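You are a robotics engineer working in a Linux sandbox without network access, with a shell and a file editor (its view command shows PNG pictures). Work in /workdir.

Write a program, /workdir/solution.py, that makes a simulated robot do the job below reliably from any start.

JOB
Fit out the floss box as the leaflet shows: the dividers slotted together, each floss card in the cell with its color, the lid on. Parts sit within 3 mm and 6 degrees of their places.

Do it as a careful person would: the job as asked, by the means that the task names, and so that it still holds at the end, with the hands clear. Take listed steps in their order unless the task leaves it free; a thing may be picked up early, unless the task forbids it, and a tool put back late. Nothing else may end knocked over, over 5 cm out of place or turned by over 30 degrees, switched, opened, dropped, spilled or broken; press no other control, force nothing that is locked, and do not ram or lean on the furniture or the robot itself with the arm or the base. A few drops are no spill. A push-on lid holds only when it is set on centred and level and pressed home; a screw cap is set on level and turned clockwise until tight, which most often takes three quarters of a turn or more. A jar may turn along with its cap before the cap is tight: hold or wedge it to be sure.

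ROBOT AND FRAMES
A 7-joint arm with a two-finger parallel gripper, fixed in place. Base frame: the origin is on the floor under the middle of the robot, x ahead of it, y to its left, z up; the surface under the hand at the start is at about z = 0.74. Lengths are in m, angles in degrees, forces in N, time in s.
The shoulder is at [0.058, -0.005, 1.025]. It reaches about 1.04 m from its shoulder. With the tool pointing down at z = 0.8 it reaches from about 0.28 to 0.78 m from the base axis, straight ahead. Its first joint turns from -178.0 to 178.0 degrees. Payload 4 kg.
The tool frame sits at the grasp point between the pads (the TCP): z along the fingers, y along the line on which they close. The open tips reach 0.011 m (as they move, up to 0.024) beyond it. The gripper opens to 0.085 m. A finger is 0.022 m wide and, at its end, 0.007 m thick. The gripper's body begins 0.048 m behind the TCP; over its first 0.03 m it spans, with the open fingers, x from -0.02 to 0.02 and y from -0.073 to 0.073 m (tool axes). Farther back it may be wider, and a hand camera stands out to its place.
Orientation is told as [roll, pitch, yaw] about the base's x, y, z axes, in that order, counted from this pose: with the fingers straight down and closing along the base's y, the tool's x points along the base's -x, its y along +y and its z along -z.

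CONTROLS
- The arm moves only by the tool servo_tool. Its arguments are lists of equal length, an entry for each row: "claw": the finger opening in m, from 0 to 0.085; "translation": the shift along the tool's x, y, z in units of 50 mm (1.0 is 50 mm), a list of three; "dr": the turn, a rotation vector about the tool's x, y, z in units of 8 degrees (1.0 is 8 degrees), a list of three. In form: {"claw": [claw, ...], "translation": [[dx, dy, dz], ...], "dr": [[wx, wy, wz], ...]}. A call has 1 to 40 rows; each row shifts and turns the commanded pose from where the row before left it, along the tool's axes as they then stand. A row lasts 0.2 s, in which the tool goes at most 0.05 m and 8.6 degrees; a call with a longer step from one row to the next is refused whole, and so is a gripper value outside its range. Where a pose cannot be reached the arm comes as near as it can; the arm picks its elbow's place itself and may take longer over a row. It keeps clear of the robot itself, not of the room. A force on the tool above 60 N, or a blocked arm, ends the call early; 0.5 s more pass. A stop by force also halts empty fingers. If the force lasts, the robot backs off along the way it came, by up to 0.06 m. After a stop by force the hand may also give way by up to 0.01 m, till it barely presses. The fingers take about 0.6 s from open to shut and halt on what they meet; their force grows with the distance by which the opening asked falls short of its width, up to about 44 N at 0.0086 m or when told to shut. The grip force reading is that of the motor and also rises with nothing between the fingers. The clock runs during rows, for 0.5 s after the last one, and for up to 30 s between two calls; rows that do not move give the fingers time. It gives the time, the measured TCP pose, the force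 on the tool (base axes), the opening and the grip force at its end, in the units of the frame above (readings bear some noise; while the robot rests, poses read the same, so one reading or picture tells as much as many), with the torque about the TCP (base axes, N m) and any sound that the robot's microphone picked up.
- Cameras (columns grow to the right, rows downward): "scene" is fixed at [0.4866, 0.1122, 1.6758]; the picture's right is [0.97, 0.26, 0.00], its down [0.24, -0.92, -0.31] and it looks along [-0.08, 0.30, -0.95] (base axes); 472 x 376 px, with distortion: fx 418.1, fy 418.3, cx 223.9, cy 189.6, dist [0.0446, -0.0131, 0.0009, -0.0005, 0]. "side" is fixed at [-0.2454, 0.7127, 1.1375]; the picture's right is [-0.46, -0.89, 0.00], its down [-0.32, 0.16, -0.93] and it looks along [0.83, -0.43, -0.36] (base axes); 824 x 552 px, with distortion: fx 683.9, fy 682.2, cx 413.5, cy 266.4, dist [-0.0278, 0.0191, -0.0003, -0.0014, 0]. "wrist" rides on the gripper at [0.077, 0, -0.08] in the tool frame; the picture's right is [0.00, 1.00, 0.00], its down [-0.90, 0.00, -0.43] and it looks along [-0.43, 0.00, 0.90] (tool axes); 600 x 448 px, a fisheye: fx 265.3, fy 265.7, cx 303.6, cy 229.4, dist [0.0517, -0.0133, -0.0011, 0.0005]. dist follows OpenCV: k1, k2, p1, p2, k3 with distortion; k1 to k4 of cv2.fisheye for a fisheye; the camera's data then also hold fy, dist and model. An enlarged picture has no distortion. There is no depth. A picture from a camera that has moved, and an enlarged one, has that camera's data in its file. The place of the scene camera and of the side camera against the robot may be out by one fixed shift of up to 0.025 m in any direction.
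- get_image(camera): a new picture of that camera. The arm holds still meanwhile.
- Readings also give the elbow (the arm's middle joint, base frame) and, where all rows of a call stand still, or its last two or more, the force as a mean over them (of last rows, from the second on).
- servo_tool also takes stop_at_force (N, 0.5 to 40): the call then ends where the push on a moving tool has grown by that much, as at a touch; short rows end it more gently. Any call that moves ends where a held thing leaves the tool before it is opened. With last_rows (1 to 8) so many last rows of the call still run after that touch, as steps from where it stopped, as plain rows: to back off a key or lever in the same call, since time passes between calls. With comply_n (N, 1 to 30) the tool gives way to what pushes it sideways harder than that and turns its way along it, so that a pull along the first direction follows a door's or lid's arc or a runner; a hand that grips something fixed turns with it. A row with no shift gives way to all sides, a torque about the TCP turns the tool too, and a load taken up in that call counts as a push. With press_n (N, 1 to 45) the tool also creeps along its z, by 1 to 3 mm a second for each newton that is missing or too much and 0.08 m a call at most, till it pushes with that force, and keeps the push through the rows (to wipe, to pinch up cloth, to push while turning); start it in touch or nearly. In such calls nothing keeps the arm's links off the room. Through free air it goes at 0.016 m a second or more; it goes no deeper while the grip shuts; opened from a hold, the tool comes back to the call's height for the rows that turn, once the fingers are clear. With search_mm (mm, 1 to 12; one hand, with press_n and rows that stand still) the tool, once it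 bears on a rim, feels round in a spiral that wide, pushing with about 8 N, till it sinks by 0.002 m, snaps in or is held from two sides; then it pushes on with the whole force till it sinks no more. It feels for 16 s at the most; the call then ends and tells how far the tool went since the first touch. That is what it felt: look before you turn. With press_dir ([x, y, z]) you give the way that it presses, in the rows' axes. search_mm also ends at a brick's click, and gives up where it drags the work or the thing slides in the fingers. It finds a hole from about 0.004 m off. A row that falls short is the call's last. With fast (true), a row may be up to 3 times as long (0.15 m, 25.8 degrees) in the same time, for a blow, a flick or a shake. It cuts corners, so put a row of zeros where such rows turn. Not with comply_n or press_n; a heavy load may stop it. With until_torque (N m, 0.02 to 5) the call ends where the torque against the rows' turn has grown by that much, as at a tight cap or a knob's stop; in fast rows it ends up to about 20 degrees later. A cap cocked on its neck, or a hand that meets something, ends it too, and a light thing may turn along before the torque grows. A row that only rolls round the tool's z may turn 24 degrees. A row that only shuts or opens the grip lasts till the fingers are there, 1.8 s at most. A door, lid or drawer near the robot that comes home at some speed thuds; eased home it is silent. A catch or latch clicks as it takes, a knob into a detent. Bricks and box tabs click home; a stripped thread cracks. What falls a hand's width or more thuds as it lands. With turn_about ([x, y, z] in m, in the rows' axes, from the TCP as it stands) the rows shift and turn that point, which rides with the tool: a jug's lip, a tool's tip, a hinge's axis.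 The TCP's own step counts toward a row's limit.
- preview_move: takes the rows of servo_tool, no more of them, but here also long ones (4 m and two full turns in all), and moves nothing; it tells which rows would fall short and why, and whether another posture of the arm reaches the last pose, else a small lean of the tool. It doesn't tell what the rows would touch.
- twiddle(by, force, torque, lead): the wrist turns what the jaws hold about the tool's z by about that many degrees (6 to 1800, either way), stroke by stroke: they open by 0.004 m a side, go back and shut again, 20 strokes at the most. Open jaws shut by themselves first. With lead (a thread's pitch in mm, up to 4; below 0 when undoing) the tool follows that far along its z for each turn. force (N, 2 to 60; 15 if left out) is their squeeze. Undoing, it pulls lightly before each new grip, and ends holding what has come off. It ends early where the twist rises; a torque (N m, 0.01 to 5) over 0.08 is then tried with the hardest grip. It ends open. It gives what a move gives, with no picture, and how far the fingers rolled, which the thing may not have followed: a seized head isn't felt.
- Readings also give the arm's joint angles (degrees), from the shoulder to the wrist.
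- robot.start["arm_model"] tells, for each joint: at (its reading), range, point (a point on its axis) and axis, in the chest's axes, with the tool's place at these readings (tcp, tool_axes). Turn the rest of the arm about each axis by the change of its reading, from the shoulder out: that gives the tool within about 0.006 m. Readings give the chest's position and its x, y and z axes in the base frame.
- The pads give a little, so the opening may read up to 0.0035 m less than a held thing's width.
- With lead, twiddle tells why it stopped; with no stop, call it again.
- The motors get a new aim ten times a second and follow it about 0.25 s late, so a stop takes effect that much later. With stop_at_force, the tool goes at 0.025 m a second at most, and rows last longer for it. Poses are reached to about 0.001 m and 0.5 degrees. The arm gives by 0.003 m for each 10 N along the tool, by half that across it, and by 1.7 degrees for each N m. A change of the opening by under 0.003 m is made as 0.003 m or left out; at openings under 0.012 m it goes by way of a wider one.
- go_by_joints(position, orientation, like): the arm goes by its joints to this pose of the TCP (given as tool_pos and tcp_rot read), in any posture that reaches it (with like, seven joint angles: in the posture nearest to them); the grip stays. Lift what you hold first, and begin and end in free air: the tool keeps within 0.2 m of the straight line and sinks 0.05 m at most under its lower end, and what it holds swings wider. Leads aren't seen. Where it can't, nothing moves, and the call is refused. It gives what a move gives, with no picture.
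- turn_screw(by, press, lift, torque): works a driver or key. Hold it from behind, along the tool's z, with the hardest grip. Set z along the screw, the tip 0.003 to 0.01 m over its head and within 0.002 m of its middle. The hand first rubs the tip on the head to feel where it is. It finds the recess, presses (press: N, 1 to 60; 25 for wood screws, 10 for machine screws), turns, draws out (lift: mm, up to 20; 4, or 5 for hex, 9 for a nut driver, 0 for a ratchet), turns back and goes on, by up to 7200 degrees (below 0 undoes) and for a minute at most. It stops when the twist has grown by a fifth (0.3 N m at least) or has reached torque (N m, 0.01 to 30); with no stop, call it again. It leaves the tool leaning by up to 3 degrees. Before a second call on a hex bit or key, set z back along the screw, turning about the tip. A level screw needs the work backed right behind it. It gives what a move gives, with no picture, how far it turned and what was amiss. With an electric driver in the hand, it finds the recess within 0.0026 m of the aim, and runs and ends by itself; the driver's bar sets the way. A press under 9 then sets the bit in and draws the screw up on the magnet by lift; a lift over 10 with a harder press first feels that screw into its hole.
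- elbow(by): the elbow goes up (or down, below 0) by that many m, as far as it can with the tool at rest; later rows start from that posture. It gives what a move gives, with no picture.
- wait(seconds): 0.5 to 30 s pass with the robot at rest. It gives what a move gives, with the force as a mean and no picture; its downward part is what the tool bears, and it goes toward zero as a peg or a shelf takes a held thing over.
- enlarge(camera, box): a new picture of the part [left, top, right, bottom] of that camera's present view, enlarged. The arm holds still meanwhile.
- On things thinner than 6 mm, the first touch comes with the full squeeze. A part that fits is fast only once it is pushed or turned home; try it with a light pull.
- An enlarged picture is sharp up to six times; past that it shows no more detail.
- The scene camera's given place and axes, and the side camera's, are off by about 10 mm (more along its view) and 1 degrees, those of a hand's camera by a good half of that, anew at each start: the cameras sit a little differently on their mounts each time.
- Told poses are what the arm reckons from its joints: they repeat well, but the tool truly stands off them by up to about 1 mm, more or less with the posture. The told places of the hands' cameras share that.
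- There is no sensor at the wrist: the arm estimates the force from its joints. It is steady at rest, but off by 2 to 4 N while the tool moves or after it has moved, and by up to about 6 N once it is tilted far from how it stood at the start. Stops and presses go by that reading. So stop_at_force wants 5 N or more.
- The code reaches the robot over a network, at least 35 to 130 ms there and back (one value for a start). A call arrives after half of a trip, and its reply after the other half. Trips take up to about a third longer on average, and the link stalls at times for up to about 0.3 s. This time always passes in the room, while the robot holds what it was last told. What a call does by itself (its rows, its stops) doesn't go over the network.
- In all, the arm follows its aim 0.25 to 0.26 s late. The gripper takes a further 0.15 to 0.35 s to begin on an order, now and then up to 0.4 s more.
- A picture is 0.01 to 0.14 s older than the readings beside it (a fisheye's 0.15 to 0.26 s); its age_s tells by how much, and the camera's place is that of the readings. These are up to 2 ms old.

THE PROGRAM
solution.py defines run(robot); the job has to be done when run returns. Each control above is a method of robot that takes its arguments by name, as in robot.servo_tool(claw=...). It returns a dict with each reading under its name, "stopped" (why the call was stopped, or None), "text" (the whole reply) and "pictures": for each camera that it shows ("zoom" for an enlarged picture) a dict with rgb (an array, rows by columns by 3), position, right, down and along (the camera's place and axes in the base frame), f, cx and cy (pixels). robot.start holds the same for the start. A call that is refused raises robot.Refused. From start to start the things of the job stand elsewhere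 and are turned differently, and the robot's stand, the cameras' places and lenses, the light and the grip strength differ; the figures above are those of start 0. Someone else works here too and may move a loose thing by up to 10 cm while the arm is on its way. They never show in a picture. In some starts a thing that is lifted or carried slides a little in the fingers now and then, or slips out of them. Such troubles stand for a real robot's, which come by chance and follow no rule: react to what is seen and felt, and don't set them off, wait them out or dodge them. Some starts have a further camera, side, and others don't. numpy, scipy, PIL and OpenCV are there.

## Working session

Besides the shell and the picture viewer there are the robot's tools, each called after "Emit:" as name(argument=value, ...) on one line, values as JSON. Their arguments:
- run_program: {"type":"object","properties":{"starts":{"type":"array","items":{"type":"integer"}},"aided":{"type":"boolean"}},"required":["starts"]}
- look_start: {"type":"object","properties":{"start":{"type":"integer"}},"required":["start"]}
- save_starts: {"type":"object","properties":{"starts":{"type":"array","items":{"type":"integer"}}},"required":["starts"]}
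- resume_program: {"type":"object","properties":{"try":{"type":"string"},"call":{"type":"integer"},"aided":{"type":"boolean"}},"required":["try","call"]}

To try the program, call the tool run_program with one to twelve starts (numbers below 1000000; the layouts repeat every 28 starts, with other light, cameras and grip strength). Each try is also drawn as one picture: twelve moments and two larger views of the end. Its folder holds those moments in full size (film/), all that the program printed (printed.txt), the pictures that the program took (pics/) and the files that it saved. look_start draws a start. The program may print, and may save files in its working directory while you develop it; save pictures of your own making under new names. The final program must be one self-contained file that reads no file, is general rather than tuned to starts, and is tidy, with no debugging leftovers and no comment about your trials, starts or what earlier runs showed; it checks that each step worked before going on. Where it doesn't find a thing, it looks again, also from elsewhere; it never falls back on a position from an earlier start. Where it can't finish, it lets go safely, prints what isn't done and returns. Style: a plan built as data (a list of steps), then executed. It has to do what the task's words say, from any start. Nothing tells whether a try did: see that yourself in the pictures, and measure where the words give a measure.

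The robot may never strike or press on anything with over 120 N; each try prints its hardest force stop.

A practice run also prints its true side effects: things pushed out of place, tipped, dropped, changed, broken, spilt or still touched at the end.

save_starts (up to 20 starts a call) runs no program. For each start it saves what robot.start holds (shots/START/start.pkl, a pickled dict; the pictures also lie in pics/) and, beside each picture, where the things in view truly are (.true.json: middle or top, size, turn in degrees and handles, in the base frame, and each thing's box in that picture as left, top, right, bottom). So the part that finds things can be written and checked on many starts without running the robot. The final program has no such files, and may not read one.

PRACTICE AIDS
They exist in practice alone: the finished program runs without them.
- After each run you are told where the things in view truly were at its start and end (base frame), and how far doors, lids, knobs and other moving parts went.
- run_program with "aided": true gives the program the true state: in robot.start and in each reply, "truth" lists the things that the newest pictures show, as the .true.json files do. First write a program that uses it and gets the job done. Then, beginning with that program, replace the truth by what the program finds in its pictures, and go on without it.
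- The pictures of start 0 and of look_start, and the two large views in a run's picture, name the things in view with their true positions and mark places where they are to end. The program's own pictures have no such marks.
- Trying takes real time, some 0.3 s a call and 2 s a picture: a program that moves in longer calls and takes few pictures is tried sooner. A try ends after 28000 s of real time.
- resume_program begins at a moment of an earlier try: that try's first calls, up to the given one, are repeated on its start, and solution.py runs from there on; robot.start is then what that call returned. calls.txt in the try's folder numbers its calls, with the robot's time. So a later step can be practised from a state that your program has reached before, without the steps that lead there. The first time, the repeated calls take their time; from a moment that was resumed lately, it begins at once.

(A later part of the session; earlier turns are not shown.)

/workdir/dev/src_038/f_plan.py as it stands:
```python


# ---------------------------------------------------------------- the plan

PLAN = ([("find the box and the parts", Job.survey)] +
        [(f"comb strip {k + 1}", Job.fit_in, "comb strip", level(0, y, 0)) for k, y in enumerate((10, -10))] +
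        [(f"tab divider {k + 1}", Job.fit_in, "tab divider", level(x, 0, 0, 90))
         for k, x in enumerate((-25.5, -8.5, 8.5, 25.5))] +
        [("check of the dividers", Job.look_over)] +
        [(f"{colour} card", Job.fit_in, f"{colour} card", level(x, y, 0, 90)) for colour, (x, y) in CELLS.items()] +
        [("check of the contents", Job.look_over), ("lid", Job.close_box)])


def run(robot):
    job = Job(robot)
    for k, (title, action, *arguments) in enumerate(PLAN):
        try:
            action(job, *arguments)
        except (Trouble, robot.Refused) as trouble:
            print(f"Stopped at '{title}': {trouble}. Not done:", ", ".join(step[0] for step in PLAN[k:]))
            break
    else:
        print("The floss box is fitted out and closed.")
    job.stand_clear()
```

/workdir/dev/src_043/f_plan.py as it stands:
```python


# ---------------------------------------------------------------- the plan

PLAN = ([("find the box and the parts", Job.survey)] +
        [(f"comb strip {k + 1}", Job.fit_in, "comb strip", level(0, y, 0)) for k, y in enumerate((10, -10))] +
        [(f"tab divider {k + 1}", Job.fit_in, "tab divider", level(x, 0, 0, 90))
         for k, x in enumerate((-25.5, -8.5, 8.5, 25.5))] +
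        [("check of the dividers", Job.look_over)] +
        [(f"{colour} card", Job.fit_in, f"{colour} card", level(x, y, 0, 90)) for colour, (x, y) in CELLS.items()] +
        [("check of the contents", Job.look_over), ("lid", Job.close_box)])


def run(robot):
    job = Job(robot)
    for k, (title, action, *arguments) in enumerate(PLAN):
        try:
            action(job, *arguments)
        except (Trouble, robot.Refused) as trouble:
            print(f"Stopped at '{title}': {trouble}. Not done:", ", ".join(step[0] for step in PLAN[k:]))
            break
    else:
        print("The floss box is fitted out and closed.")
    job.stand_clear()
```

```bash
cd /workdir; cat src/e_job.py | head -330
```

```text
# ---------------------------------------------------------------- ways to take hold

LEANS = (0, 6, -6, 12, -12, 20, -20)
STEEPEST = 50


class Grasp:
    """The hand enters at one pose, open by one of claws, and shuts at another; the thing then has the pose hold in it.

    The fingertips may rest on something by graze.
    """

    def __init__(self, cost, tool, hold, width, claws, entry=None, graze=0.0):
        self.cost, self.tool, self.hold, self.width, self.claws, self.graze = cost, tool, hold, width, claws, graze
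        self.entry = tool if entry is None else entry
        self.claw = claws[0]


def lowest(shape, frame):
    return carry(frame, shape.corners)[:, 2].min()


def face_grasps(shape, frame, holds):
    """Grips by the faces at an edge. The hand may stand more upright than the part, which the fingers then raise."""
    foot = lowest(shape, frame)
    for twin, (rank, (x, z, direction, depth)), lean, less in itertools.product(
            shape.twins, enumerate(holds), LEANS, (0, 1.5, 3)):
        edge = pose((x, 0, z), (0, direction + lean, 0)) @ DOWN
        into = pose((0, 0, depth - less - 8 * abs(np.sin(np.radians(lean))) - tip_of(shape.thick)))
        aligned, cost, hold = frame @ twin @ edge, 8 * rank + abs(lean) + 4 * less, inv(edge @ into)
        slope = np.degrees(np.arctan2(aligned[2, 1], -aligned[2, 2]))
        side = np.sign(slope)
        if abs(slope) <= STEEPEST:
            yield Grasp(cost, aligned @ into, hold, shape.thick, (16, 12, shape.thick + 5))
        elif abs(slope) < 105 and not less:
            scoop = aligned @ pose(turn=(slope - side * STEEPEST, 0, 0)) @ pose((0, 3 * side, 2.5))
            yield Grasp(cost + 30, scoop @ into, hold, shape.thick, (shape.thick + 15,), graze=1.2)
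        if 3 < abs(slope) < 25:
            upright, height = aligned @ pose(turn=(slope, 0, 0)), aligned[2, 3] - foot
            stood = upright @ pose((0, 0.75 * height * np.tan(np.radians(slope)), height - height / np.cos(np.radians(slope))))
            for aside in (0, 1.5, 3, 4.5):
                yield Grasp(cost + aside, stood @ into, hold, shape.thick, (16, 13, 10), upright @ pose((0, side * aside, 0)) @ into)


def top_grasps(shape, frame):
    return face_grasps(shape, frame, shape.holds)


def pinch_grasps(shape, frame):
    """Grips across a part from over one of its faces."""
    for twin, (rank, (x, z, direction, width)), turn, lean, less in itertools.product(
            shape.twins[:2], enumerate(shape.pinches), (0, 180), (0, 12, -12, 25, -25), (-1.5, 0)):
        lift = less + 11 * abs(np.sin(np.radians(lean)))
        grip = (pose((x, lift - shape.high[1], z), (-90, 0, 0)) @ level(0, 0, 0, direction + turn) @
                pose(turn=(0, lean, 0)) @ DOWN @ pose((0, 0, -tip_of(width))))
        claws = (width + 16, width + 11, width + 7, width + 4)
        yield Grasp(8 * rank + abs(lean) + 10 * less, frame @ twin @ grip, inv(grip), width, claws, graze=2.8)


def pushes(shape, frame):
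    """Ways to push a part by an edge with shut fingers: (cost, the tool's first pose, level direction)."""
    skin = carry(frame, shape.skin)
    for axis, sign, turn, aside, deeper in itertools.product(
            (0, 1, 2), (1, -1), (0, 90, 180, 270), (0, 5, -5, 12, -12), (2, 0, -1.5)):
        if abs(frame[2, axis]) < 0.75:
            track = level(*carry(frame, shape.middle[None])[0], np.degrees(np.arctan2(*sign * frame[1::-1, axis])))
            along, across = (7, 11) if turn % 180 else (11, 7)
            points = carry(inv(track), skin)
            points = points[abs(points[:, 1] - aside) < across]
            rear = points[points[:, 0] < points[:, 0].min(initial=0) + 1.5]
            for tips in {rear[:, 2].min(), max(rear[:, 2].min(), rear[:, 2].max() - 4)} if len(rear) else ():
                tool = track @ level(rear[0, 0] - along - 4, aside, tips - deeper + tip_of(0), turn) @ DOWN
                for skew in (0, 25, -25):
                    yield 3 * abs(aside) - 5 * deeper + abs(skew), tool, (track @ level(0, 0, 0, skew))[:3, 0]


def misfit(thing, seat):
    """How far a thing's middle is from its place, and by how much it is turned."""
    middle = pose(thing.shape.middle)
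    misses = [inv(seat @ middle) @ thing.pose @ twin @ middle for twin in thing.shape.twins]
    return norm(misses[0][:3, 3]), min(norm(turn_of(miss)) for miss in misses)


# ---------------------------------------------------------------- the work

class Job(Bench):
    def within_reach(self, tool):
        return (180 - tilt_of(tool) < STEEPEST + 6 and self.arm.twist(tool) < 150 and
                self.arm.reaches(tool) and self.arm.reaches(raised(tool, 55)))

    def room(self, tool, claw, cloud):
        """How far the hand stays from the points and from the table."""
        hand = hand_shape(claw)
        return min(hand.room(tool, cloud), lowest(hand, tool) - self.box.pose[2, 3] + TABLE_UNDER_FLOOR)

    def choose(self, thing, grasps, without=None, suits=bool):
        """The cheapest grasp that the arm reaches and that suits, the roomier the better; misses vary the choice."""
        others, own = self.cloud(thing.middle, 130, thing, without), carry(thing.pose, thing.shape.skin)
        grasps = [grasp for grasp in grasps if self.within_reach(grasp.tool)]
        for grasp, luck in zip(grasps, np.random.default_rng(thing.missed).random(len(grasps))):
            grasp.cost += self.arm.twist(grasp.tool) / 30 + 12 * min(thing.missed, 2) * luck
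        best = None
        for grasp in sorted(grasps, key=lambda grasp: grasp.cost):
            if best and best.cost <= grasp.cost:
                break
            entry, tool = (frame @ pose((0, 0, -grasp.graze)) for frame in (grasp.entry, grasp.tool))
            if self.room(tool, grasp.width, others) > 0.3:
                room, grasp.claw = max((min(self.room(entry, claw, others), self.room(tool, claw, others),
                                            self.room(grasp.entry, claw, own), 2.2), claw) for claw in grasp.claws)
                grasp.cost += 20 * (2.2 - room)
                if room > 0.3 and not (best and best.cost <= grasp.cost) and suits(grasp):
                    best = grasp
        return best

    def touch(self, goal):
        """Go gently to a pose; meeting something just short of it will do."""
        self.arm.move(goal, step=5, stop_at_force=8, rest=1)
        if norm((self.arm.tool - goal)[:3, 3]) > 2.8:
            raise Trouble("something is in the fingers' way")

    def take(self, thing, grasp):
        thing.missed += 1
        self.travel(grasp.entry @ pose((0, 0, -22)), gap=5, claw=grasp.claw)
        self.touch(grasp.entry)
        if grasp.entry is not grasp.tool:
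            self.move(grasp.tool, step=3, rest=1)
        width = self.arm.grip(0)
        if not max(0.7, grasp.width - 5) < width < grasp.width + 6:
            thing.astray = True
            raise Trouble(f"the fingers missed the {thing.name}")
        self.held, self.hold, thing.missed = thing, grasp.hold, 0
        self.check_hold()

    def let_go(self, by=4.0):
        """Open a little and draw the fingers straight back."""
        if self.held:
            self.held.pose = self.arm.tool @ self.hold
        self.held = None
        self.arm.grip(self.arm.width + by)
        self.arm.move(self.arm.aim @ pose((0, 0, -16)), step=4, rest=0)

    def tipped_to(self, card):
        """Look between the open fingers: the side of the one on which the card leans, or 0."""
        upright = level(*card.middle - (0, 0, CARD.height / 2), np.degrees(np.arctan2(*card.pose[1::-1, 0])))
        frames = grid(upright, (0, 6, 0), 0.2, [level(0, 0, 0, yaw) for yaw in range(-6, 7)])
        best = frames[flange_contrast(frames, self.eye.zoom(card.middle, 30), card.colours[1]).argmax()]
        ends = carry(inv(self.arm.tool) @ best, np.array([(x, 0, CARD.height) for x in (-11, 11)]))[:, 1]
        return np.sign(ends.sum()) * (abs(ends).max() > self.arm.width / 2 - 1.5)

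    def let_stand(self, place):
        """Let go of a card. It may tip as the grip opens; the finger on which it then leans eases it upright."""
        card, self.held = self.held, None
        card.pose, middle, foot = place, self.arm.aim, 0.0
        self.arm.grip(7)
        for tried in range(8):
            side = self.tipped_to(card)
            if not side:
                break
            foot = np.clip(foot - 0.5 * side * bool(tried), -1.5, 1.5)
            push = foot - side * (self.arm.width - CARD.thick) / 2
            self.arm.move(middle @ pose((0, push, 0)), middle @ pose((0, foot, 0)), step=0.5, rest=1)
        self.arm.move(self.arm.aim @ pose((0, 0, -8)), step=2, rest=0)

    def measure_hold(self):
        """See how the held part sits in the fingers; it may have slid."""
        part = self.held
        view = self.eye.zoom(part.middle, 12 + part.shape.high[0])
        for spread in ((1.2, 0.6, 5, 0.5, 2, 0.5), (8, 0.6, 10, 0.5, 25, 0.5)):
            if self.refit(part, [view], spread, 0.6, rounds=5):
                self.hold = inv(self.arm.tool) @ part.pose
                return
        raise Trouble(f"the {part.name} sits askew in the fingers")

    def lower(self, place):
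        """Lower the held thing to a place, but only so far that the fingers can open; tells whether it got there."""
        tool = place @ inv(self.hold)
        cloud = self.cloud(tool[:3, 3], 90)
        claw = max(11, self.arm.width + 4)
        tool = raised(tool, next((h for h in np.arange(0.8, 8, 0.2) if self.room(raised(tool, h), claw, cloud) > 1), 8))
        for height, step in ((3, 4), (0, 1)):
            stop = self.arm.move(raised(tool, height), step=step, stop_at_force=7, rest=1)
            self.check_hold()
            if stop:
                break
        return self.arm.tool[2, 3] < tool[2, 3] + 1.5

    def handy(self, shape, place, hold, lift):
        """Of the poses that look the same, the one that suits the wrist best."""
        return min((place @ twin for twin in shape.twins[:2]), key=lambda frame:
                   self.arm.twist(frame @ inv(hold)) + 360 * (not self.arm.reaches(raised(frame @ inv(hold), lift))))

    def bring(self, thing, measure):
        """Hold the thing just over its seat, lined up by what the camera sees there; gives the seat's pose."""
        for _ in range(4):
            lift = self.cloud(self.box.middle, 70)[:, 2].max() + 6 - (self.box.pose @ thing.seat)[2, 3]
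            seat = self.handy(thing.shape, self.box.pose @ thing.seat, self.hold, lift)
            self.travel(raised(seat, lift) @ inv(self.hold), gap=5)
            before = self.box.pose
            if self.check_box(self.eye.zoom(self.box.middle, 85)):
                measure()
                seat = self.box.pose @ inv(before) @ seat
                self.move(raised(seat, lift) @ inv(self.hold), step=10, rest=1)
                return seat
        raise Trouble("the box does not stay in its place")

    # ---- what can be done with a part in the hand

    def insert(self, part):
        """Put it in its seat; one that is nearly there already is only set straight."""
        shift, turn = misfit(part, self.box.pose @ part.seat)
        seat = min((self.box.pose @ part.seat @ twin for twin in part.shape.twins),
                   key=lambda frame: norm(turn_of(inv(frame) @ part.pose)))
        if not (shift < 4 and turn < 15 and self.lower(seat)):
            seat = self.bring(part, self.measure_hold)
            if not self.lower(seat):
                raise Trouble(f"the {part.name} does not go in")
        self.let_stand(seat) if part.shape is CARD else self.let_go()
        part.pose = seat

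    def shelves(self, part):
        """Places on the lid where a part's upper edge stands out so that a finger gets under it, best first."""
        shape, cloud, options = part.shape, self.cloud(self.lid.middle, 150, part), []
        inset = shape.height - min(13, 0.44 * shape.height)
        for (k, half), along in itertools.product(enumerate(LID.high[[1, 0, 1, 0]]), (0, 18, -18)):
            place = self.lid.pose @ level(0, 0, 33, 90 * k) @ pose((along, half - inset, shape.high[1]), (-90, 0, 0))
            grasp = self.choose(Thing(part.name, shape, place), top_grasps(shape, place), without=part)
            if grasp and shape.room(raised(place, 3), cloud) > 1:
                options.append((-grasp.cost - abs(along), place))
        return [place @ twin for _, place in apart(options, -1) for twin in shape.twins]

    def put_down(self, thing):
        """Put it on a free stretch of felt. Held from above it is pressed upright, else laid as flat as the hand allows."""
        spots = np.vstack([grid(tray.pose, (*(tray.shape.high[:2] - 50), 0), 10, [np.eye(4)])[:, :3, 3] for tray in self.trays])
        free = cdist(spots[:, :2], points_of(self.things(), self.box.middle, 600)[::7, :2]).min(1)
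        order = np.argsort(norm(spots - self.arm.tool[:3, 3], axis=1) / 20 + norm(spots[:, :2], axis=1) / 20 - np.minimum(free, 70))
        upright = tilt_of(DOWN @ self.hold) < 35
        attitudes = ([level(0, 0, 0, yaw_of(DOWN @ self.hold)) @ inv(self.hold)] if upright else
                     [pose(turn=(roll, 0, 0)) @ DOWN for roll in ((STEEPEST, -STEEPEST) if self.arm.width < 10 else (0,))])
        for spot, turn, attitude in itertools.product(spots[order], (0, 45, -45, 90, -90), attitudes):
            tool = level(0, 0, 0, self.arm.easy_yaw(spot) + turn) @ attitude
            tool[:3, 3] += spot - carry(tool @ self.hold, thing.shape.middle[None])[0]
            tool = raised(tool, spot[2] - lowest(thing.shape, tool @ self.hold))
            cloud = self.cloud(spot, 160)
            if (self.within_reach(tool) and self.room(raised(tool, 5), self.arm.width + 10, cloud) > 3 and
                    thing.shape.room(raised(tool @ self.hold, 5), cloud) > 3):
                self.travel(raised(tool, 18))
                self.arm.move(raised(tool, -5), step=2, stop_at_force=12, rest=1)
                self.check_hold()
                self.let_stand(tool @ self.hold) if upright and thing.shape is CARD else self.let_go(10)
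                thing.pose, thing.astray = tool @ self.hold, not upright
                return
        raise Trouble(f"there is no room to put the {thing.name} down")

    # ---- ways to get a part nearer to its seat; each tells whether it could be tried

    def by_top(self, part):
        """Take it by its upper edge. The camera cannot tell how a long part sits that the fingers have raised."""
        grasp = self.choose(part, top_grasps(part.shape, part.pose))
        if grasp:
            standing = part.pose[2, 2] > 0.95 or part.shape is CARD
            self.take(part, grasp)
            self.insert(part) if standing else self.put_down(part)
        return grasp

    def by_pinch(self, part):
        """Take it across where it lies flat, and lay it on the lid with its upper edge standing out."""
        if not self.choose(part, pinch_grasps(part.shape, part.pose)):
            return None
        self.find_lid()
        shelves, cloud = self.shelves(part), self.cloud(self.lid.middle, 200, part)

        def shelf(grasp):
            return [place for place in shelves for tool in [place @ inv(grasp.hold)]
                    if self.within_reach(tool) and self.room(raised(tool, 4), grasp.width + 8, cloud) > 1.5]

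        grasp = self.choose(part, pinch_grasps(part.shape, part.pose), suits=shelf)
        if grasp:
            place = shelf(grasp)[0]
            self.take(part, grasp)
            self.travel(raised(place, 15) @ inv(self.hold))
            self.lower(place)
            self.let_go(8)
        return grasp

    def by_other_edge(self, part):
        grasp = self.choose(part, face_grasps(part.shape, part.pose, part.shape.spare_holds))
        if grasp:
            self.take(part, grasp)
            self.put_down(part)
        return grasp

    def push(self, part):
        """Push a part that the fingers cannot get at to where they can, or at least elsewhere."""
        shape, cloud, own = part.shape, self.cloud(part.middle, 260, part), carry(part.pose, part.shape.skin)
        snug = min(0.5, shape.room(raised(part.pose, 1.5), cloud)) - 1
        luck, options, ends = np.random.default_rng(part.pushed).random, [], {}
        for cost, tool, way in pushes(shape, part.pose):
            if not self.within_reach(tool) or self.room(tool, 0, own) < 1 or self.room(raised(tool, 0.7), 0, cloud) < 0.2:
                continue
            for length in (10, 20, 30, *range(45, 190, 15)):
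                end, last = pose(length * way) @ part.pose, pose((length + 4) * way) @ tool
                if (shape.room(raised(end, 1.5), cloud) < snug or self.room(raised(last, 0.7), 0, cloud) < 0.2 or
                        not self.arm.reaches(last) or self.inland(part.middle + length * way) < 10):
                    break
                key = (length, *np.round(way, 3))
                if key not in ends:
                    ends[key] = self.choose(Thing(part.name, shape, end), pinch_grasps(shape, end), without=part)
                worth = ends[key].cost + length / 2 if ends[key] else 300 + abs(length - 30)
                options.append((cost + worth + 30 * min(part.pushed, 3) * luck(), tool, last, end))
        part.missed, part.pushed = 0, part.pushed + 1
        if not options:
            return False
        _, tool, last, end = min(options, key=lambda option: option[0])
        self.travel(raised(tool, 15), claw=0)
        self.touch(tool)
        part.astray = True
        self.arm.move(last, step=5, stop_at_force=10, rest=1)
        part.pose = pose(self.arm.tool[:3, 3] - last[:3, 3]) @ end
        self.arm.move(pose((tool - last)[:3, 3] * 2 / norm((tool - last)[:3, 3])) @ self.arm.aim, rest=0)
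        return True

    def make_room(self, part):
        """Take a part of its kind that stands in the way out of the box; it goes back in when the box is looked over."""
        own = carry(part.pose, part.shape.corners)
        near = [(cdist(own, carry(other.pose, other.shape.corners)).min(), k) for k, other in enumerate(self.parts)
                if other is not part and other.shape is part.shape and self.by_seat(other)]
        for other in (self.parts[k] for distance, k in sorted(near) if distance < 30):
            self.locate(other)
```

```bash
cd /workdir; cat src/e_job.py | tail -n +331; cat src/f_plan.py
```

```text
            grasp = self.choose(other, top_grasps(other.shape, other.pose))
            if grasp:
                self.take(other, grasp)
                self.put_down(other)
                part.astray = True
                return True
        return False

    # ---- the steps

    def sits(self, thing):
        """Whether a thing is in its seat, with a margin for what the camera can tell. Only a card can lean far there."""
        shift, turn = misfit(thing, self.box.pose @ thing.seat)
        return shift < 2.3 and turn < (4.8 if thing.shape is CARD else 7)

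    def leans(self, part):
        """Whether a part is a card that is down in its cell, but not straight."""
        shift, turn = misfit(part, self.box.pose @ part.seat)
        return part.shape is CARD and shift < 4.5 and turn < 26 and not self.sits(part)

    def persist(self, action, tries):
        """Repeat an action till it tells that all is well; gives the number of tries before that one."""
        trouble = "it does not stay in its place"
        for tried in range(tries):
            try:
                if action(tried):
                    return tried
            except Trouble as setback:
                trouble = setback
                self.free_hand()
        raise Trouble(trouble)

    def free_hand(self):
        """Put down what is held; else open the fingers and draw them back."""
        try:
            if self.held:
                return self.put_down(self.held)
        except Trouble as trouble:
            print(f"Letting go: {trouble}.")
        self.let_go(8)

    def settle(self, part):
        """Work a part into its seat from however it stands or lies; tells whether it was there already."""

        def attempt(tried):
            self.locate(part)
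            if self.sits(part) or self.leans(part) and tried > 6:
                return True
            ways = ([self.by_top, self.make_room] if self.leans(part) else
                    [self.by_top, self.by_pinch, self.by_other_edge, self.make_room, self.push])
            if not any(way(part) for way in (ways if part.missed < 3 else ways[::-1])):
                raise Trouble(f"there is no room to take the {part.name}")
            return False

        return self.persist(attempt, 20) == 0

    def survey(self):
        self.persist(self.measure_box, 4)
        self.persist(self.find_kit, 4)

    def fit_in(self, seats):
        """Fill the seats, each with the nearest free part of its name; the far seats first, to carry nothing over the rest."""
        def free(name):
            return [part for part in self.parts if part.name == name and part.seat is None]

        source = np.mean([part.middle for name, _ in seats for part in free(name)], 0) - self.box.middle
        for name, seat in sorted(seats, key=lambda entry: source @ (self.box.pose @ entry[1])[:3, 3]):
            part = min(free(name), key=lambda part: norm(part.middle - self.box.middle))
            part.seat = seat
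            self.settle(part)
        self.look_over(part.shape)

    def look_over(self, *shapes):
        """Go through the parts of those shapes in the box till none of them needs setting straight."""
        for _ in range(8):
            if all([self.settle(part) for part in self.parts if part.seat is not None and part.shape in shapes]):
                return

    def knob_grasps(self):
        """Grips on the knob, the better the less they turn the wrist both here and over the box."""
        for yaw, lean in itertools.product(range(0, 360, 15), (0, 6, 12, 18, -6, -12, -18)):
            grip = level(0, 0, 40, yaw) @ pose(turn=(0, lean, 0)) @ DOWN @ pose((0, 0, -tip_of(19)))
            seat = self.handy(LID, self.box.pose @ LID_SEAT, inv(grip), 40)
            yield Grasp(abs(lean) + self.arm.twist(seat @ grip) / 40, self.lid.pose @ grip, inv(grip), 19, (36,))

    def take_lid(self):
        grasp = self.choose(self.lid, self.knob_grasps())
        if not grasp:
            raise Trouble("the lid's knob is out of reach")
        self.take(self.lid, grasp)

    def measure_lid(self):
        """See how the lid hangs in the fingers. Its tilt cannot be told, so one that has slid needs a fresh grip."""
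        frame, quality = fit(LID, self.lid.pose, [self.eye.zoom(self.lid.middle, 90)], (3, 3, 2, 0.4, 0.4, 15),
                             rounds=5, tries=1500)
        slide = inv(self.lid.pose) @ frame
        if quality < 0.45 or norm(slide[:2, 3]) > 2.5 or norm(turn_of(slide)) > 4:
            raise Trouble("the lid has slid in the fingers")
        self.lid.pose, self.hold = frame, inv(self.arm.tool) @ frame

    def press_lid(self):
        """Lower the lid over the rim and press it home."""
        home = self.bring(self.lid, self.measure_lid) @ inv(self.hold)
        self.move(raised(home, 13), step=6)
        self.move(raised(home, 12), step=1)
        if not self.arm.move(raised(home, 3), step=1, stop_at_force=7, rest=1):
            self.arm.move(raised(home, -12), step=1, stop_at_force=14, rest=1)
        self.check_hold()
        if self.arm.tool[2, 3] > home[2, 3] + 2.5:
            raise Trouble("the lid does not go on")
        self.let_go(14)

    def tipped_cards(self):
        return [part for part in self.parts if part.shape is CARD and self.look_in_box(part) and not self.sits(part)]

    def close_box(self):
        """Put the lid on. It comes off again if it sits askew, or if a card is seen to have tipped under it."""
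        self.lid.seat, tries = LID_SEAT, 16

        def attempt(tried):
            self.find_lid()
            if not self.in_box(self.lid):
                self.look_over(COMB, DIVIDER, *[CARD] * bool(tried))
                self.take_lid()
                self.press_lid()
                return False
            self.check_box(self.glance(LID, self.lid.pose))
            if self.sits(self.lid) and (not self.tipped_cards() or tried > tries - 4):
                return True
            self.take_lid()
            self.put_down(self.lid)
            return False

        self.persist(attempt, tries)
        crooked = [part.name for part in self.parts if not self.sits(part)]
        if crooked:
            raise Trouble(f"not straight in the closed box: {', '.join(crooked)}")

    def stand_clear(self):
        self.arm.move(raised(self.arm.aim, max(0, TABLE + 200 - self.arm.aim[2, 3])))


# ---------------------------------------------------------------- the plan

CARDS = [(f"{colour} card", level(x, y, 0, 90)) for colour, (x, y) in CELLS.items()]
LEAFLET = {"comb strips": [("comb strip", level(0, y, 0)) for y in (10, -10)],
           "tab dividers": [("tab divider", level(x, 0, 0, 90)) for x in (-25.5, -8.5, 8.5, 25.5)],
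           "first row of cards": CARDS[:5],
           "second row of cards": CARDS[5:]}
PLAN = ([("find the box and the parts", Job.survey)] +
        [(title, Job.fit_in, seats) for title, seats in LEAFLET.items()] +
        [("lid", Job.close_box)])


def run(robot):
    job = Job(robot)
    for k, (title, action, *arguments) in enumerate(PLAN):
        try:
            action(job, *arguments)
        except (Trouble, robot.Refused) as trouble:
            print(f"Stopped at '{title}': {trouble}. Not done:", ", ".join(step[0] for step in PLAN[k:]))
            break
    else:
        print("The floss box is fitted out and closed.")
    job.stand_clear()
```

```bash
cd /workdir; cat src/b_shapes.py; cat dev/tail.py; cat dev/x8.py; cat dev/ed.py; cat dev/br.sh
```

```text
# ---------------------------------------------------------------- shapes

def block(x, y, z):
    """A block from its three ranges; a single number stands for minus to plus that."""
    return np.array([sorted(r) if np.ndim(r) else (-r, r) for r in (x, y, z)], float).T


def loop(corners):
    return list(zip(corners, corners[1:] + corners[:1]))


def ring(x, y, z):
    (x0, y0, _), (x1, y1, _) = block(x, y, 0)
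    return loop([(x0, y0, z), (x1, y0, z), (x1, y1, z), (x0, y1, z)])


def outline(half, y=0.0):
    """The edges round a plate, from the (x, z) corners of its right half."""
    return loop([(x, y, z) for x, z in half + [(-x, z) for x, z in half[::-1]]])


def plate(half, thick):
    across = [((s * x, -thick / 2, z), (s * x, thick / 2, z)) for x, z in half for s in (1, -1)]
    return outline(half, thick / 2) + outline(half, -thick / 2) + across


def dots(edges, spacing, least=0, lengthwise=1.0):
    """Points along edges, with the edges' directions; those along x may stand wider apart."""
    points, ways = [], []
    for a, b in np.array(edges, float):
        length = norm(b - a)
        count = max(round(length / spacing / (lengthwise if abs(b - a)[0] > 0.9 * length else 1) + 0.2), least)
        points += [a + (b - a) * (0.5 + 0.9 * ((k + 0.5) / count - 0.5)) for k in range(count)]
        ways += [(b - a) / length] * count
    return np.array(points), np.array(ways)


def screened(points, eye, blocks):
    """Which points lie behind one of the blocks."""
    ray = eye - points
    ray = np.where(abs(ray) < 1e-9, 1e-9, ray)[:, None]
    near, far = (blocks[:, 0] + 0.2 - points[:, None]) / ray, (blocks[:, 1] - 0.2 - points[:, None]) / ray
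    enter, leave = np.minimum(near, far).max(2), np.maximum(near, far).min(2)
    return ((leave > np.maximum(enter, 0)) & (enter < 1)).any(1)


def surface(blocks, spacing=2.0):
    points = []
    for low, high in blocks:
        ticks = [np.linspace(a, b, 2 + int((b - a) / spacing)) for a, b in zip(low, high)]
        cells = np.stack(np.meshgrid(*ticks), -1).reshape(-1, 3)
        points.append(cells[((cells == low) | (cells == high)).any(1)])
    return np.vstack(points)


class Shape:
    """What a thing fills (blocks), its edges, and a few points on them for a first search."""

    def __init__(self, blocks, edges=None, rough=None, spacing=1.5, lengthwise=1.0, faint=False):
        self.blocks, self.faint = np.array(blocks), faint
        self.low, self.high = self.blocks[:, 0].min(0), self.blocks[:, 1].max(0)
        self.middle = (self.low + self.high) / 2
        self.twins = [np.eye(4), HALF_TURN]
        if edges:
            self.points, self.ways = dots(edges, spacing, 2, lengthwise)
            self.rough = dots(rough or edges, 4 * spacing)

    def skin(self):
        return surface(self.blocks)

    def corners(self):
        return surface(self.blocks, 25)

    def room(self, frame, points):
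        """How far the nearest of the points stays outside."""
        points = frame[:3, :3].T @ (points - frame[:3, 3]).T
        points = points[:, ((points > self.low[:, None] - 5) & (points < self.high[:, None] + 5)).all(0)]
        return min(np.maximum(low[:, None] - points, points - high[:, None]).max(0).min(initial=5) for low, high in self.blocks)

    def seen(self, frame, view, others):
        points = carry(frame, self.points)
        keep = view.shows(view.pixels(points))
        for shape, place in [(self, frame), (hand_shape(view.width), view.tool), *others]:
            local = carry(inv(place), np.vstack([points[keep], view.frame[:3, 3]]))
            keep[keep] = ~screened(local[:-1], local[-1], shape.blocks)
        return keep


def tip_of(claw):
    """How far the fingertips stand beyond the TCP at an opening."""
    return 24 - 57.15 + np.sqrt(57.15 ** 2 - (claw / 2 - 5.9) ** 2)


def hand_shape(claw):
    return hand_at(round(2 * claw) / 4)


@functools.lru_cache(None)
def hand_at(gap):
    tip = tip_of(2 * gap)
    finger = [(11, 0, 7, 0, 38), (7.5, 7, 12, 3.6, 9.5), (7.5, 7, 15, 9.5, 26), (14, 4, 24, 26, 40),
              (19, 3, 36, 40, 52), (19, 3, 52 - gap / 2, 52, tip + 48)]
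    blocks = [block(x, (s * (gap + y0), s * (gap + y1)), (tip - z0, tip - z1))
              for x, y0, y1, z0, z1 in finger for s in (1, -1)]
    return Shape(blocks + [block(20, 52 + gap / 2, (-78, -48)), block(45, 52 + gap / 2, (-220, -78))])


PADS = Shape([block(12, 12, (-14, 24))])


class Plate(Shape):
    """A flat part: x along it, y through it, z up from its lower edge.

    faces are points (x, z) in its own colour and, if any, in white. holds and spare_holds are places (x, z, direction,
    depth) for a grip by the faces, at the upper edge and at the others. pinches are places (x, z, direction, width)
    for a grip across the part where it lies flat.
    """

    def __init__(self, blocks, edges, rough, thick, faces, holds, spare_holds, pinches, reversible=False, spacing=1.5):
        super().__init__(blocks, edges, rough, spacing, lengthwise=2)
        self.thick, self.holds, self.spare_holds, self.pinches = thick, holds, spare_holds, pinches
        self.faces = [np.array([(x, 0, z) for x, z in face], float) for face in faces]
        self.height = self.high[2]
        if reversible:
            self.twins += [pose((0, 0, self.height), (180, 0, 0)) @ twin for twin in self.twins]


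COMB_HALF = [(41.5, 0), (42.5, 1), (42.5, 24)] + [
    corner for x in (25.5, 8.5) for corner in
    ((x + 3.7, 24), (x + 2.5, 22), (x + 2.5, 11.5), (x - 2.5, 11.5), (x - 2.5, 22), (x - 3.7, 24))]
COMB = Plate([block(42.5, 2, (0, 11.5))] + [block(x, 2, (11.5, 24)) for x in
                                            ((-42.5, -28), (-23, -11), (-6, 6), (11, 23), (28, 42.5))],
             plate(COMB_HALF, 4), outline(COMB_HALF), thick=4,
             faces=[itertools.product((-35, -17, 0, 17, 35), (5, 19))],
             holds=[(x, 24, 0, 7.5) for x in (0, 17, -17, 25, -25)],
             spare_holds=[(x, 0, 180, 9) for x in (0, 25, -25)] + [(42.5 * s, 12, 90 * s, 12) for s in (1, -1)],
             pinches=[(x, 12, 0, 24) for x in (0, 17, -17, 33, -33)])

DIVIDER_HALF = [(6.3, 0), (7.5, 2), (7.5, 12.5), (12.5, 12.5), (12.5, 2), (13.7, 0), (51.5, 0), (52.5, 1), (52.5, 24),
                (10, 24), (10, 35), (7, 38)]
DIVIDER = Plate([block(52.5, 2, (12.5, 24)), block(10, 2, (24, 35)), block(7, 2, (35, 38))] +
                [block(x, 2, (0, 12.5)) for x in ((-52.5, -12.5), (-7.5, 7.5), (12.5, 52.5))],
                plate(DIVIDER_HALF, 4), outline(DIVIDER_HALF), thick=4,
                faces=[[*itertools.product((-46, -24, 0, 24, 46), (6, 18)), (0, 32)]],
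                holds=[(0, 38, 0, 7)] + [(x, 24, 0, 7) for x in (27, -27, 38, -38)],
                spare_holds=[(x, 0, 180, 9) for x in (0, 30, -30)] + [(52.5 * s, 12, 90 * s, 12) for s in (1, -1)],
                pinches=[(0, 19, 0, 38)] + [(x, 12, 0, 24) for x in (25, -25, 42, -42)] + [(0, 37, 90, 20)])

FLANGES = [[(16.2, z), (19, z + 2.2), (19, z + 5.3), (16.2, z + 7.5)] for z in (0, 33.5)]
FLOSS_SIDES = [((x, 0, 9), (x, 0, 32)) for x in (-15.5, 15.5)]
CARD = Plate([block(18, .75, (0, 41)), block(19, .75, (2, 39)), block(15.3, 1.5, (7.5, 33.5)), block(11, 3.7, (8.5, 32.5))],
             plate(FLANGES[0], 1.5) + plate(FLANGES[1], 1.5),
             outline(FLANGES[0]) + outline(FLANGES[1]) + FLOSS_SIDES, thick=1.5,
             faces=[itertools.product((-9, 0, 9), (13, 20.5, 28)), itertools.product((-14, -6, 6, 14), (3, 38))],
             holds=[(x, 41, 0, 6) for x in (0, 8, -8)], spare_holds=[(19, z, 90, 7) for z in (-4, 45)],
             pinches=[(0, 20.5, 90, 38), (0, 20.5, 0, 41)], reversible=True, spacing=1.1)


def resting_card(top):
    """How a card rests in its cell with its top that far aside: upright, or with its floss against one side."""
    lean = np.sign(top) * np.arctan(max(0, abs(top) - 2.8) / 17)
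    return pose((0, top - CARD.height * np.tan(lean), 0.75 * abs(lean)), (-np.degrees(lean), 0, 0))


RESTS = np.array([level(0, 0, 0, yaw) @ resting_card(top)
                  for yaw in np.arange(-9, 9.1, 1) for top in np.arange(-10, 10.1, 0.25)])
COLOURS = {"red": (165, 40, 50), "orange": (225, 110, 50), "yellow": (225, 185, 55), "green": (65, 130, 60),
           "teal": (30, 115, 115), "blue": (45, 65, 145), "purple": (120, 70, 160), "pink": (235, 145, 175),
           "grey": (145, 140, 145), "black": (50, 47, 50)}
FLOSS = {"red": (163, 66, 63), "orange": (173, 89, 44), "yellow": (163, 137, 42), "green": (49, 97, 55),
         "teal": (55, 109, 104), "blue": (48, 70, 135), "purple": (104, 62, 129), "pink": (170, 104, 129),
         "grey": (117, 110, 110), "black": (62, 60, 58)}
CELLS = {name: (side * (17 * (k % 5) - 34), side * 32.5)
         for k, name in enumerate(COLOURS) for side in [1 if k < 5 else -1]}
COMB_TOPS = np.array([(x + d, y, 24.0) for x in range(-34, 35, 17) for d in (-2, 2) for y in (-10, 10)])
WALLS = ([block(x, 57.5, (0, 23.5)) for x in ((-46.5, -40.5), (40.5, 46.5))] +
         [block(46.5, y, (0, 23.5)) for y in ((-57.5, -53), (53, 57.5))] +
         [block(x, 61, (0, 14)) for x in ((-50, -46), (46, 50))] +
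         [block(50, y, (0, 14)) for y in ((-61, -57), (57, 61))] + [block(50, 61, (-5, 0))])
PATCHES = [edge for x, y in CELLS.values() for edge in ring((x - 6, x + 6), (y - 18, y + 18), 0)]
BOX_FLOOR = Shape(WALLS, PATCHES, spacing=2)
BOX = Shape(WALLS, PATCHES + ring(45.8, 56.8, 24) + ring(46.5, 57.5, 23.3) + ring(41.2, 53.7, 24) +
            ring(40.5, 53, 23.3) + ring(50, 61, 13.4), spacing=3)


def circle(radius, z):
    return loop([(radius * np.cos(a), radius * np.sin(a), z) for a in np.arange(20) * np.pi / 10])


KNOB_COLOUR, MAT_COLOUR = (130, 60, 170), (60, 125, 90)
LID = Shape([block(49.5, 60.5, (0, 33))] + [block(x, y, (33, 52.5)) for x, y in ((8.8, 3), (6.6, 6.6), (3, 8.8))],
            ring(49.5, 60.5, 33) + ring(49.8, 60.8, 0) + circle(9.4, 52.5) + circle(9.5, 33.5), spacing=2, faint=True)
LID_SEAT = level(0, 0, 14)
LID_TURNS = [level(0, 0, 0, yaw) for yaw in range(0, 180, 3)]
LID_TILTS = [level(0, 0, 0, bearing) @ pose(turn=(tilt, 0, 0)) @ turn
             for tilt in (7, 14, 22, 30) for bearing in range(0, 360, 30) for turn in LID_TURNS[::2]]
RAILS = {shape: Shape([block(length, (side * gap, side * (gap + 5)), (0, 5.5)) for side in (1, -1)],
                      ring(length, (gap, gap + 5), 5.5) + ring(length, (-gap, -gap - 5), 5.5))
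         for shape, length, gap in ((COMB, 31, 2.3), (DIVIDER, 39.5, 2.3), (CARD, 19, 1.1))}
TABLE, FELT_OVER_FLOOR, MAT_UNDER_FLOOR, TABLE_UNDER_FLOOR = 740, 1.6, 5.2, 8.4


# ================= dev hooks
import pickle, time, traceback
np.set_printoptions(precision=1, suppress=True, linewidth=200)
class Dev: go_on=False; log=None; job=None; n=0; truth=[]; calls=0; t0=time.process_time()
def say(*a): print(*a, file=Dev.log, flush=True)
def P(T): return f"{T[:3,3]} y{yaw_of(T):.1f} t{tilt_of(T):.1f}"
def state():
    j=Dev.job; f=lambda t:(t.name,t.pose,t.seat)
    return dict(colours=[t.colours for t in j.parts],astray=[t.astray for t in j.parts],mount=j.eye.mount,box=j.box and j.box.pose,lid=j.lid and j.lid.pose,parts=[f(t) for t in j.parts],rails=[t.pose for t in j.rails],
                ground=[(t.name,t.pose,t.shape.high[:2]) for t in j.trays+[j.mat] if t],held=j.parts.index(j.held) if j.held in j.parts else ('lid' if j.held else None),hold=j.hold)
def hook(cls,name,after=None,before=None):
    old=getattr(cls,name)
    def new(self,*a,**k):
        if before: before(self,*a,**k)
        r=old(self,*a,**k)
        if after: after(self,r,*a,**k)
        return r
    setattr(cls,name,new)
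def watch(n,r):
    j=Dev.job
    if not (j and j.box): return
    seats=[('c1',0,10),('c2',0,-10)]+[(f'd{k+1}',x,0) for k,x in enumerate((-25.5,-8.5,8.5,25.5))]+[(k[:3] if k!='grey' else 'gry',*v) for k,v in CELLS.items()]
    b=[t for t in r['truth'] if t['name']=='floss box']
    if not b: return
    B=level(*np.multiply(b[0]['centre'],1000),yaw_of(j.box.pose)); out=[]; seen=Dev.__dict__.get('seen') or {}
    for s in seats:
        nm='comb strip' if s[0] in('c1','c2') else 'tab divider' if s[0][0]=='d' else 'floss card'
        c=[(carry(inv(B),np.multiply([t['centre']],1000))[0][:2]-s[1:],t) for t in r['truth'] if t['name']==nm and t['centre'][2]<0.773]
        c=[x for x in c if norm(x[0])<7]
        if c and abs(c[0][1]['tilt']-seen.get(s[0],0))>=2:
            seen[s[0]]=c[0][1]['tilt']; out.append(f"{s[0]} {c[0][0][1 if nm[0]=='c' else 0]:+.1f}/{c[0][1]['tilt']}")
    Dev.seen=seen
    if out: say(f'  TILT c{Dev.calls} {n}',*out)
class Spy:
    def __init__(s,r): s._r=r; s.start=r.start; s.Refused=r.Refused; Dev.truth=r.start.get('truth',[])
    def __getattr__(s,n):
        def f(**k):
            r=getattr(s._r,n)(**k); Dev.calls+=1
            if r.get('truth'): Dev.truth=r['truth']; watch(n,r)
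            return r
        return f
def on_view(e,v,*a):
    Dev.n+=1; v.n=Dev.n
    ok,buf=cv2.imencode('.png',v.rgb)
    pickle.dump(dict(png=buf,lens=v.lens,tool=v.tool,width=v.width,state=state(),truth=Dev.truth),open(f'v{Dev.n}.pkl','wb'))
    say(f'  view {Dev.n} call {Dev.calls}')
hook(Eye,'view',on_view)
def on_move(a,r,*g,**k):
    d=a.reading; say(f"    move c{Dev.calls} t{d['time']} {a.tool[:3,3]} {a.split(a.tool)[3:]} e{(a.tool-g[-1])[:3,3] if g else ''} w{a.width:.1f} j{np.round(d['joint angles'][2:]).astype(int)} F{d['wrist_force']}",r or '',d.get('sound') or '')
hook(Arm,'move',on_move)
def truth_of(t):
    nm='floss card' if 'card' in t.name else 'floss box' if t.name=='box' else t.name
    c=[x for x in Dev.truth if x['name']==nm]
    if not c: return ''
    m=t.middle if t.name!='box' else t.pose[:3,3]+(0,0,9.5)
    x=min(c,key=lambda x:norm(np.multiply(x['centre'],1000)-m)); e=m-np.multiply(x['centre'],1000)
    return f"ERR{e} ty{x.get('yaw')} tt{x.get('tilt')}" if norm(e)<30 else 'ERR none near'
_fit=fit
def fit(*a,**k):
    r=_fit(*a,**k); Dev.last=r; return r
def on_refit(j,r,t,views,spread,*a,**k):
    say(f"  refit {t.name} v{[v.n for v in views]} q{Dev.last[1]:.2f} {r} {P(Dev.last[0])} d{(inv(Dev.before)@Dev.last[0])[:3,3]}{turn_of(inv(Dev.before)@Dev.last[0])}",truth_of(t))
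hook(Bench,'refit',on_refit,lambda j,t,*a,**k:setattr(Dev,'before',t.pose))
hook(Bench,'read_seat',lambda j,r,t,v:say(f"  read {t.name} v{v.n} {r} q{Dev.contrast if t.shape is CARD else Dev.last[1]:.2f}",(inv(j.box.pose@t.seat)@t.pose)[:3,3],turn_of(inv(j.box.pose@t.seat)@t.pose),truth_of(t)))
_fc=flange_contrast
def flange_contrast(*a):
    r=_fc(*a); Dev.contrast=r.max(); return r
hook(Arm,'unwind',before=lambda a,at:say(' UNWIND',a.reading['joint angles']))
hook(Job,'take',before=lambda j,t,g:say(f' take {t.name} w{g.width} lean {180-tilt_of(g.tool):.0f} cost {g.cost:.0f} claw {g.claw} scoop {g.entry is not g.tool}'))
hook(Job,'measure_lid',lambda j,r:say('  lid hold',j.hold[:3,3],turn_of(j.hold@DOWN),f'q{Dev.last[1]:.2f}'))
hook(Job,'settle',lambda j,r,t:say(f' settled {t.name} {r}',np.array(misfit(t,j.box.pose@t.seat))))
if 0: hook(Job,'sits',lambda j,r,t:say(f' sits {t.name} {r}',np.array(misfit(t,j.box.pose@t.seat))))
hook(Bench,'find_lid',lambda j,r:say(' lid',P(j.lid.pose),Dev.last[1]))
hook(Bench,'feel_floor',lambda j,r:say(' felt',j.box.pose[2,3],r is not None and r[2,3]))
hook(Bench,'measure_box',lambda j,r,*a:say(' box',P(j.box.pose),truth_of(j.box),'mount',(inv(j.eye.told)@j.eye.mount)[:3,3],turn_of(inv(j.eye.told)@j.eye.mount)))
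hook(Bench,'find_parts',lambda j,r,*a:[say(' part',t.name,P(t.pose),truth_of(t)) for t in j.parts])
def on_search(j,r,t,spot,*a):
    g=sorted(Dev.found,key=lambda g:-g[0][0]-.3*g[0][1]); Dev.found=[]
    say(f' search {t.name} {j.parts.index(t)} v{Dev.n} at {spot[:2]} {r[0]:.2f}',' '.join(f'{e:.2f}/{p:.2f}'+'*'*(f is r[1]) for (e,p),f in g[:4]),P(r[1]),truth_of(Thing(t.name,t.shape,r[1])))
hook(Bench,'search',on_search)
Dev.found=[]; _sup=support
def support(p,f,*a):
    r=_sup(p,f,*a); Dev.found.append((r,f)); return r
for nm in ('shelves','put_down','push','make_room'): hook(Job,nm,before=lambda j,t,*a,nm=nm:say(f' {nm} {t.name} call {Dev.calls}'))
_init=Trouble.__init__
def _tr(s,*a): _init(s,*a); say('TROUBLE',*a)
Trouble.__init__=_tr
hook(Bench,'__init__',before=lambda j,*a:setattr(Dev,'job',j))
def step(title,f):
    def g(j,*a):
        say('=====',title,'call',Dev.calls,f'cpu {time.process_time()-Dev.t0:.0f}'); pickle.dump(state(),open(f's{Dev.calls}.pkl','wb'))
        try: return getattr(j,f.__name__)(*a)
        except Trouble as e:
            say('FAILED',title,e)
            raise
    return g
_settle=Job.settle
def settle(j,p):
    if not j.by_seat(p): say('===',p.name,'call',Dev.calls,f'cpu {time.process_time()-Dev.t0:.0f}'); pickle.dump(state(),open(f's{Dev.calls}.pkl','wb'))
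    try: return _settle(j,p)
    except Trouble as e:
        if not Dev.go_on: raise
        say('FAILED',p.name,e); p.seat=None; return True
Job.settle=settle
_run=run
def run(robot):
    Dev.log=open('log.txt','w'); Dev.n=0; Dev.calls=0
    PLAN[:]=[(s[0],step(s[0],s[1]),*s[2:]) for s in PLAN]
    try: _run(Spy(robot))
    except Exception: say(traceback.format_exc()); print(traceback.format_exc()[-600:])
    say('END',f'cpu {time.process_time()-Dev.t0:.0f}')
SH=lambda n: COMB if 'comb' in n else DIVIDER if 'div' in n else CARD
def resumed(robot,start,file):
    """A Job as it stood in an earlier run."""
    Dev.log=open('log.txt','w'); Dev.n=0; Dev.calls=0
    spy=Spy(robot); now=spy.start; spy.start=pickle.load(open(f'/workdir/shots/{start}/start.pkl','rb'))
    j=Job(spy); j.arm.reading=now; j.arm.aim=j.arm.tool; j.arm.claw=j.arm.width
    st=pickle.load(open('/workdir/runs/'+file,'rb')); st=st.get('state',st); j.eye.mount=st['mount']
    j.box=Thing('box',BOX,st['box']); j.lid=Thing('lid',LID,st['lid'])
    j.parts=[Thing(n,SH(n),T) for n,T,_ in st['parts']]
    for p,(n,T,seat),H in zip(j.parts,st['parts'],st['rails']): p.seat=seat
    for p,c,a in zip(j.parts,st.get('colours',[]),st.get('astray',[])): p.colours=c; p.astray=a
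    j.rails=[Thing('rails',RAILS[p.shape],T) for p,T in zip(j.parts,st['rails'])]
    g=[slab(n,T,h) for n,T,h in st['ground']]; j.trays=[t for t in g if t.name=='tray']; j.mat=([t for t in g if t.name=='mat']+[None])[0]
    return j
def on_tipped(j,r,c):
    t=[x for x in Dev.truth if x['name']=='floss card' and norm(np.multiply(x['centre'],1000)-c.middle)<8]
    Dev.tip=f"{r:+.0f}/{Dev.contrast:.2f}/{t[0]['tilt'] if t else '?'}"; say('  tipped',c.name,Dev.tip,f'w{j.arm.width:.1f} v{Dev.n}')
hook(Job,'tipped_to',on_tipped)
def run(robot):
    j=resumed(robot,16,'045_start16/s88.pkl'); a=j.arm; out=[]; tips=[]
    hook(Job,'tipped_to',lambda j,r,c:tips.append(Dev.tip))
    try:
        c=[p for p in j.parts if p.name=='teal card'][0]; c.pose=j.box.pose@c.seat
        def tt():
            t=min((x for x in Dev.truth if x['name']=='floss card'),key=lambda x:norm(np.multiply(x['centre'],1000)-c.middle))
            return t['tilt'],carry(inv(j.box.pose@c.seat),np.multiply([t['centre']],1000))[0][1]
        S=min((j.box.pose@c.seat@t for t in CARD.twins[:2]),key=lambda S:a.twist(S@DOWN))
        at=lambda depth:S@pose((0,0,41-depth+24))@DOWN
        for k in range(30):
            grip=3.6 if k%3==2 else 6
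            a.move(at(grip),step=5,claw=18,rest=1); a.grip(0)
            a.move(at(-1),step=4,rest=0); a.move(at(2.8),step=1,stop_at_force=7,rest=1); d=(at(0)-a.tool)[2,3]
            if a.width<.7: continue
            j.held=c; tips.clear(); j.let_stand(S); a.move(rest=1)
            t4=tt(); say('res',f'd{d:.1f}',*tips,f'> {t4[0]} {t4[1]:+.1f}{"!"*(t4[0]>2)}')
    except Exception: say(traceback.format_exc())
def sub(f,a,b,n=1):
    f='/workdir/'+f; s=open(f).read(); assert s.count(a)==n,(f,a,s.count(a)); open(f,'w').write(s.replace(a,b))
def between(f,a,b,new):
    f='/workdir/'+f; s=open(f).read(); assert s.count(a)==1,(a,s.count(a)); i=s.index(a); k=s.index(b,i) if b else len(s); open(f,'w').write(s[:i]+new+s[k:])
A,B,C,D,E,F='src/a_base.py src/b_shapes.py src/c_fit.py src/d_bench.py src/e_job.py src/f_plan.py'.split()
#!/bin/bash
# events of a run: br.sh RUN [from-pattern]
sed -n "/${2:-=====}/,\$p" /workdir/runs/$1/log.txt | awk '/^  view/{next} /^ part /{next} /^    move/{ if ($0 ~ /F\[[^]]*\] +[a-zA-Z]/) {s=$0; sub(/ the commanded pose.*/,"",s); sub(/the force on the tool changed by as much as was asked;/,"touch",s); print substr(s,4,170)}; next} /^  (refit|read)/&&/True/&&!/lid/{next} /^ take/&&/scoop False/&&/lean 0 /{next} /^ settled/{next} /^ sits/&&/False \[ *[0-9][0-9]/{next} {print substr($0,1,165)}'
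```

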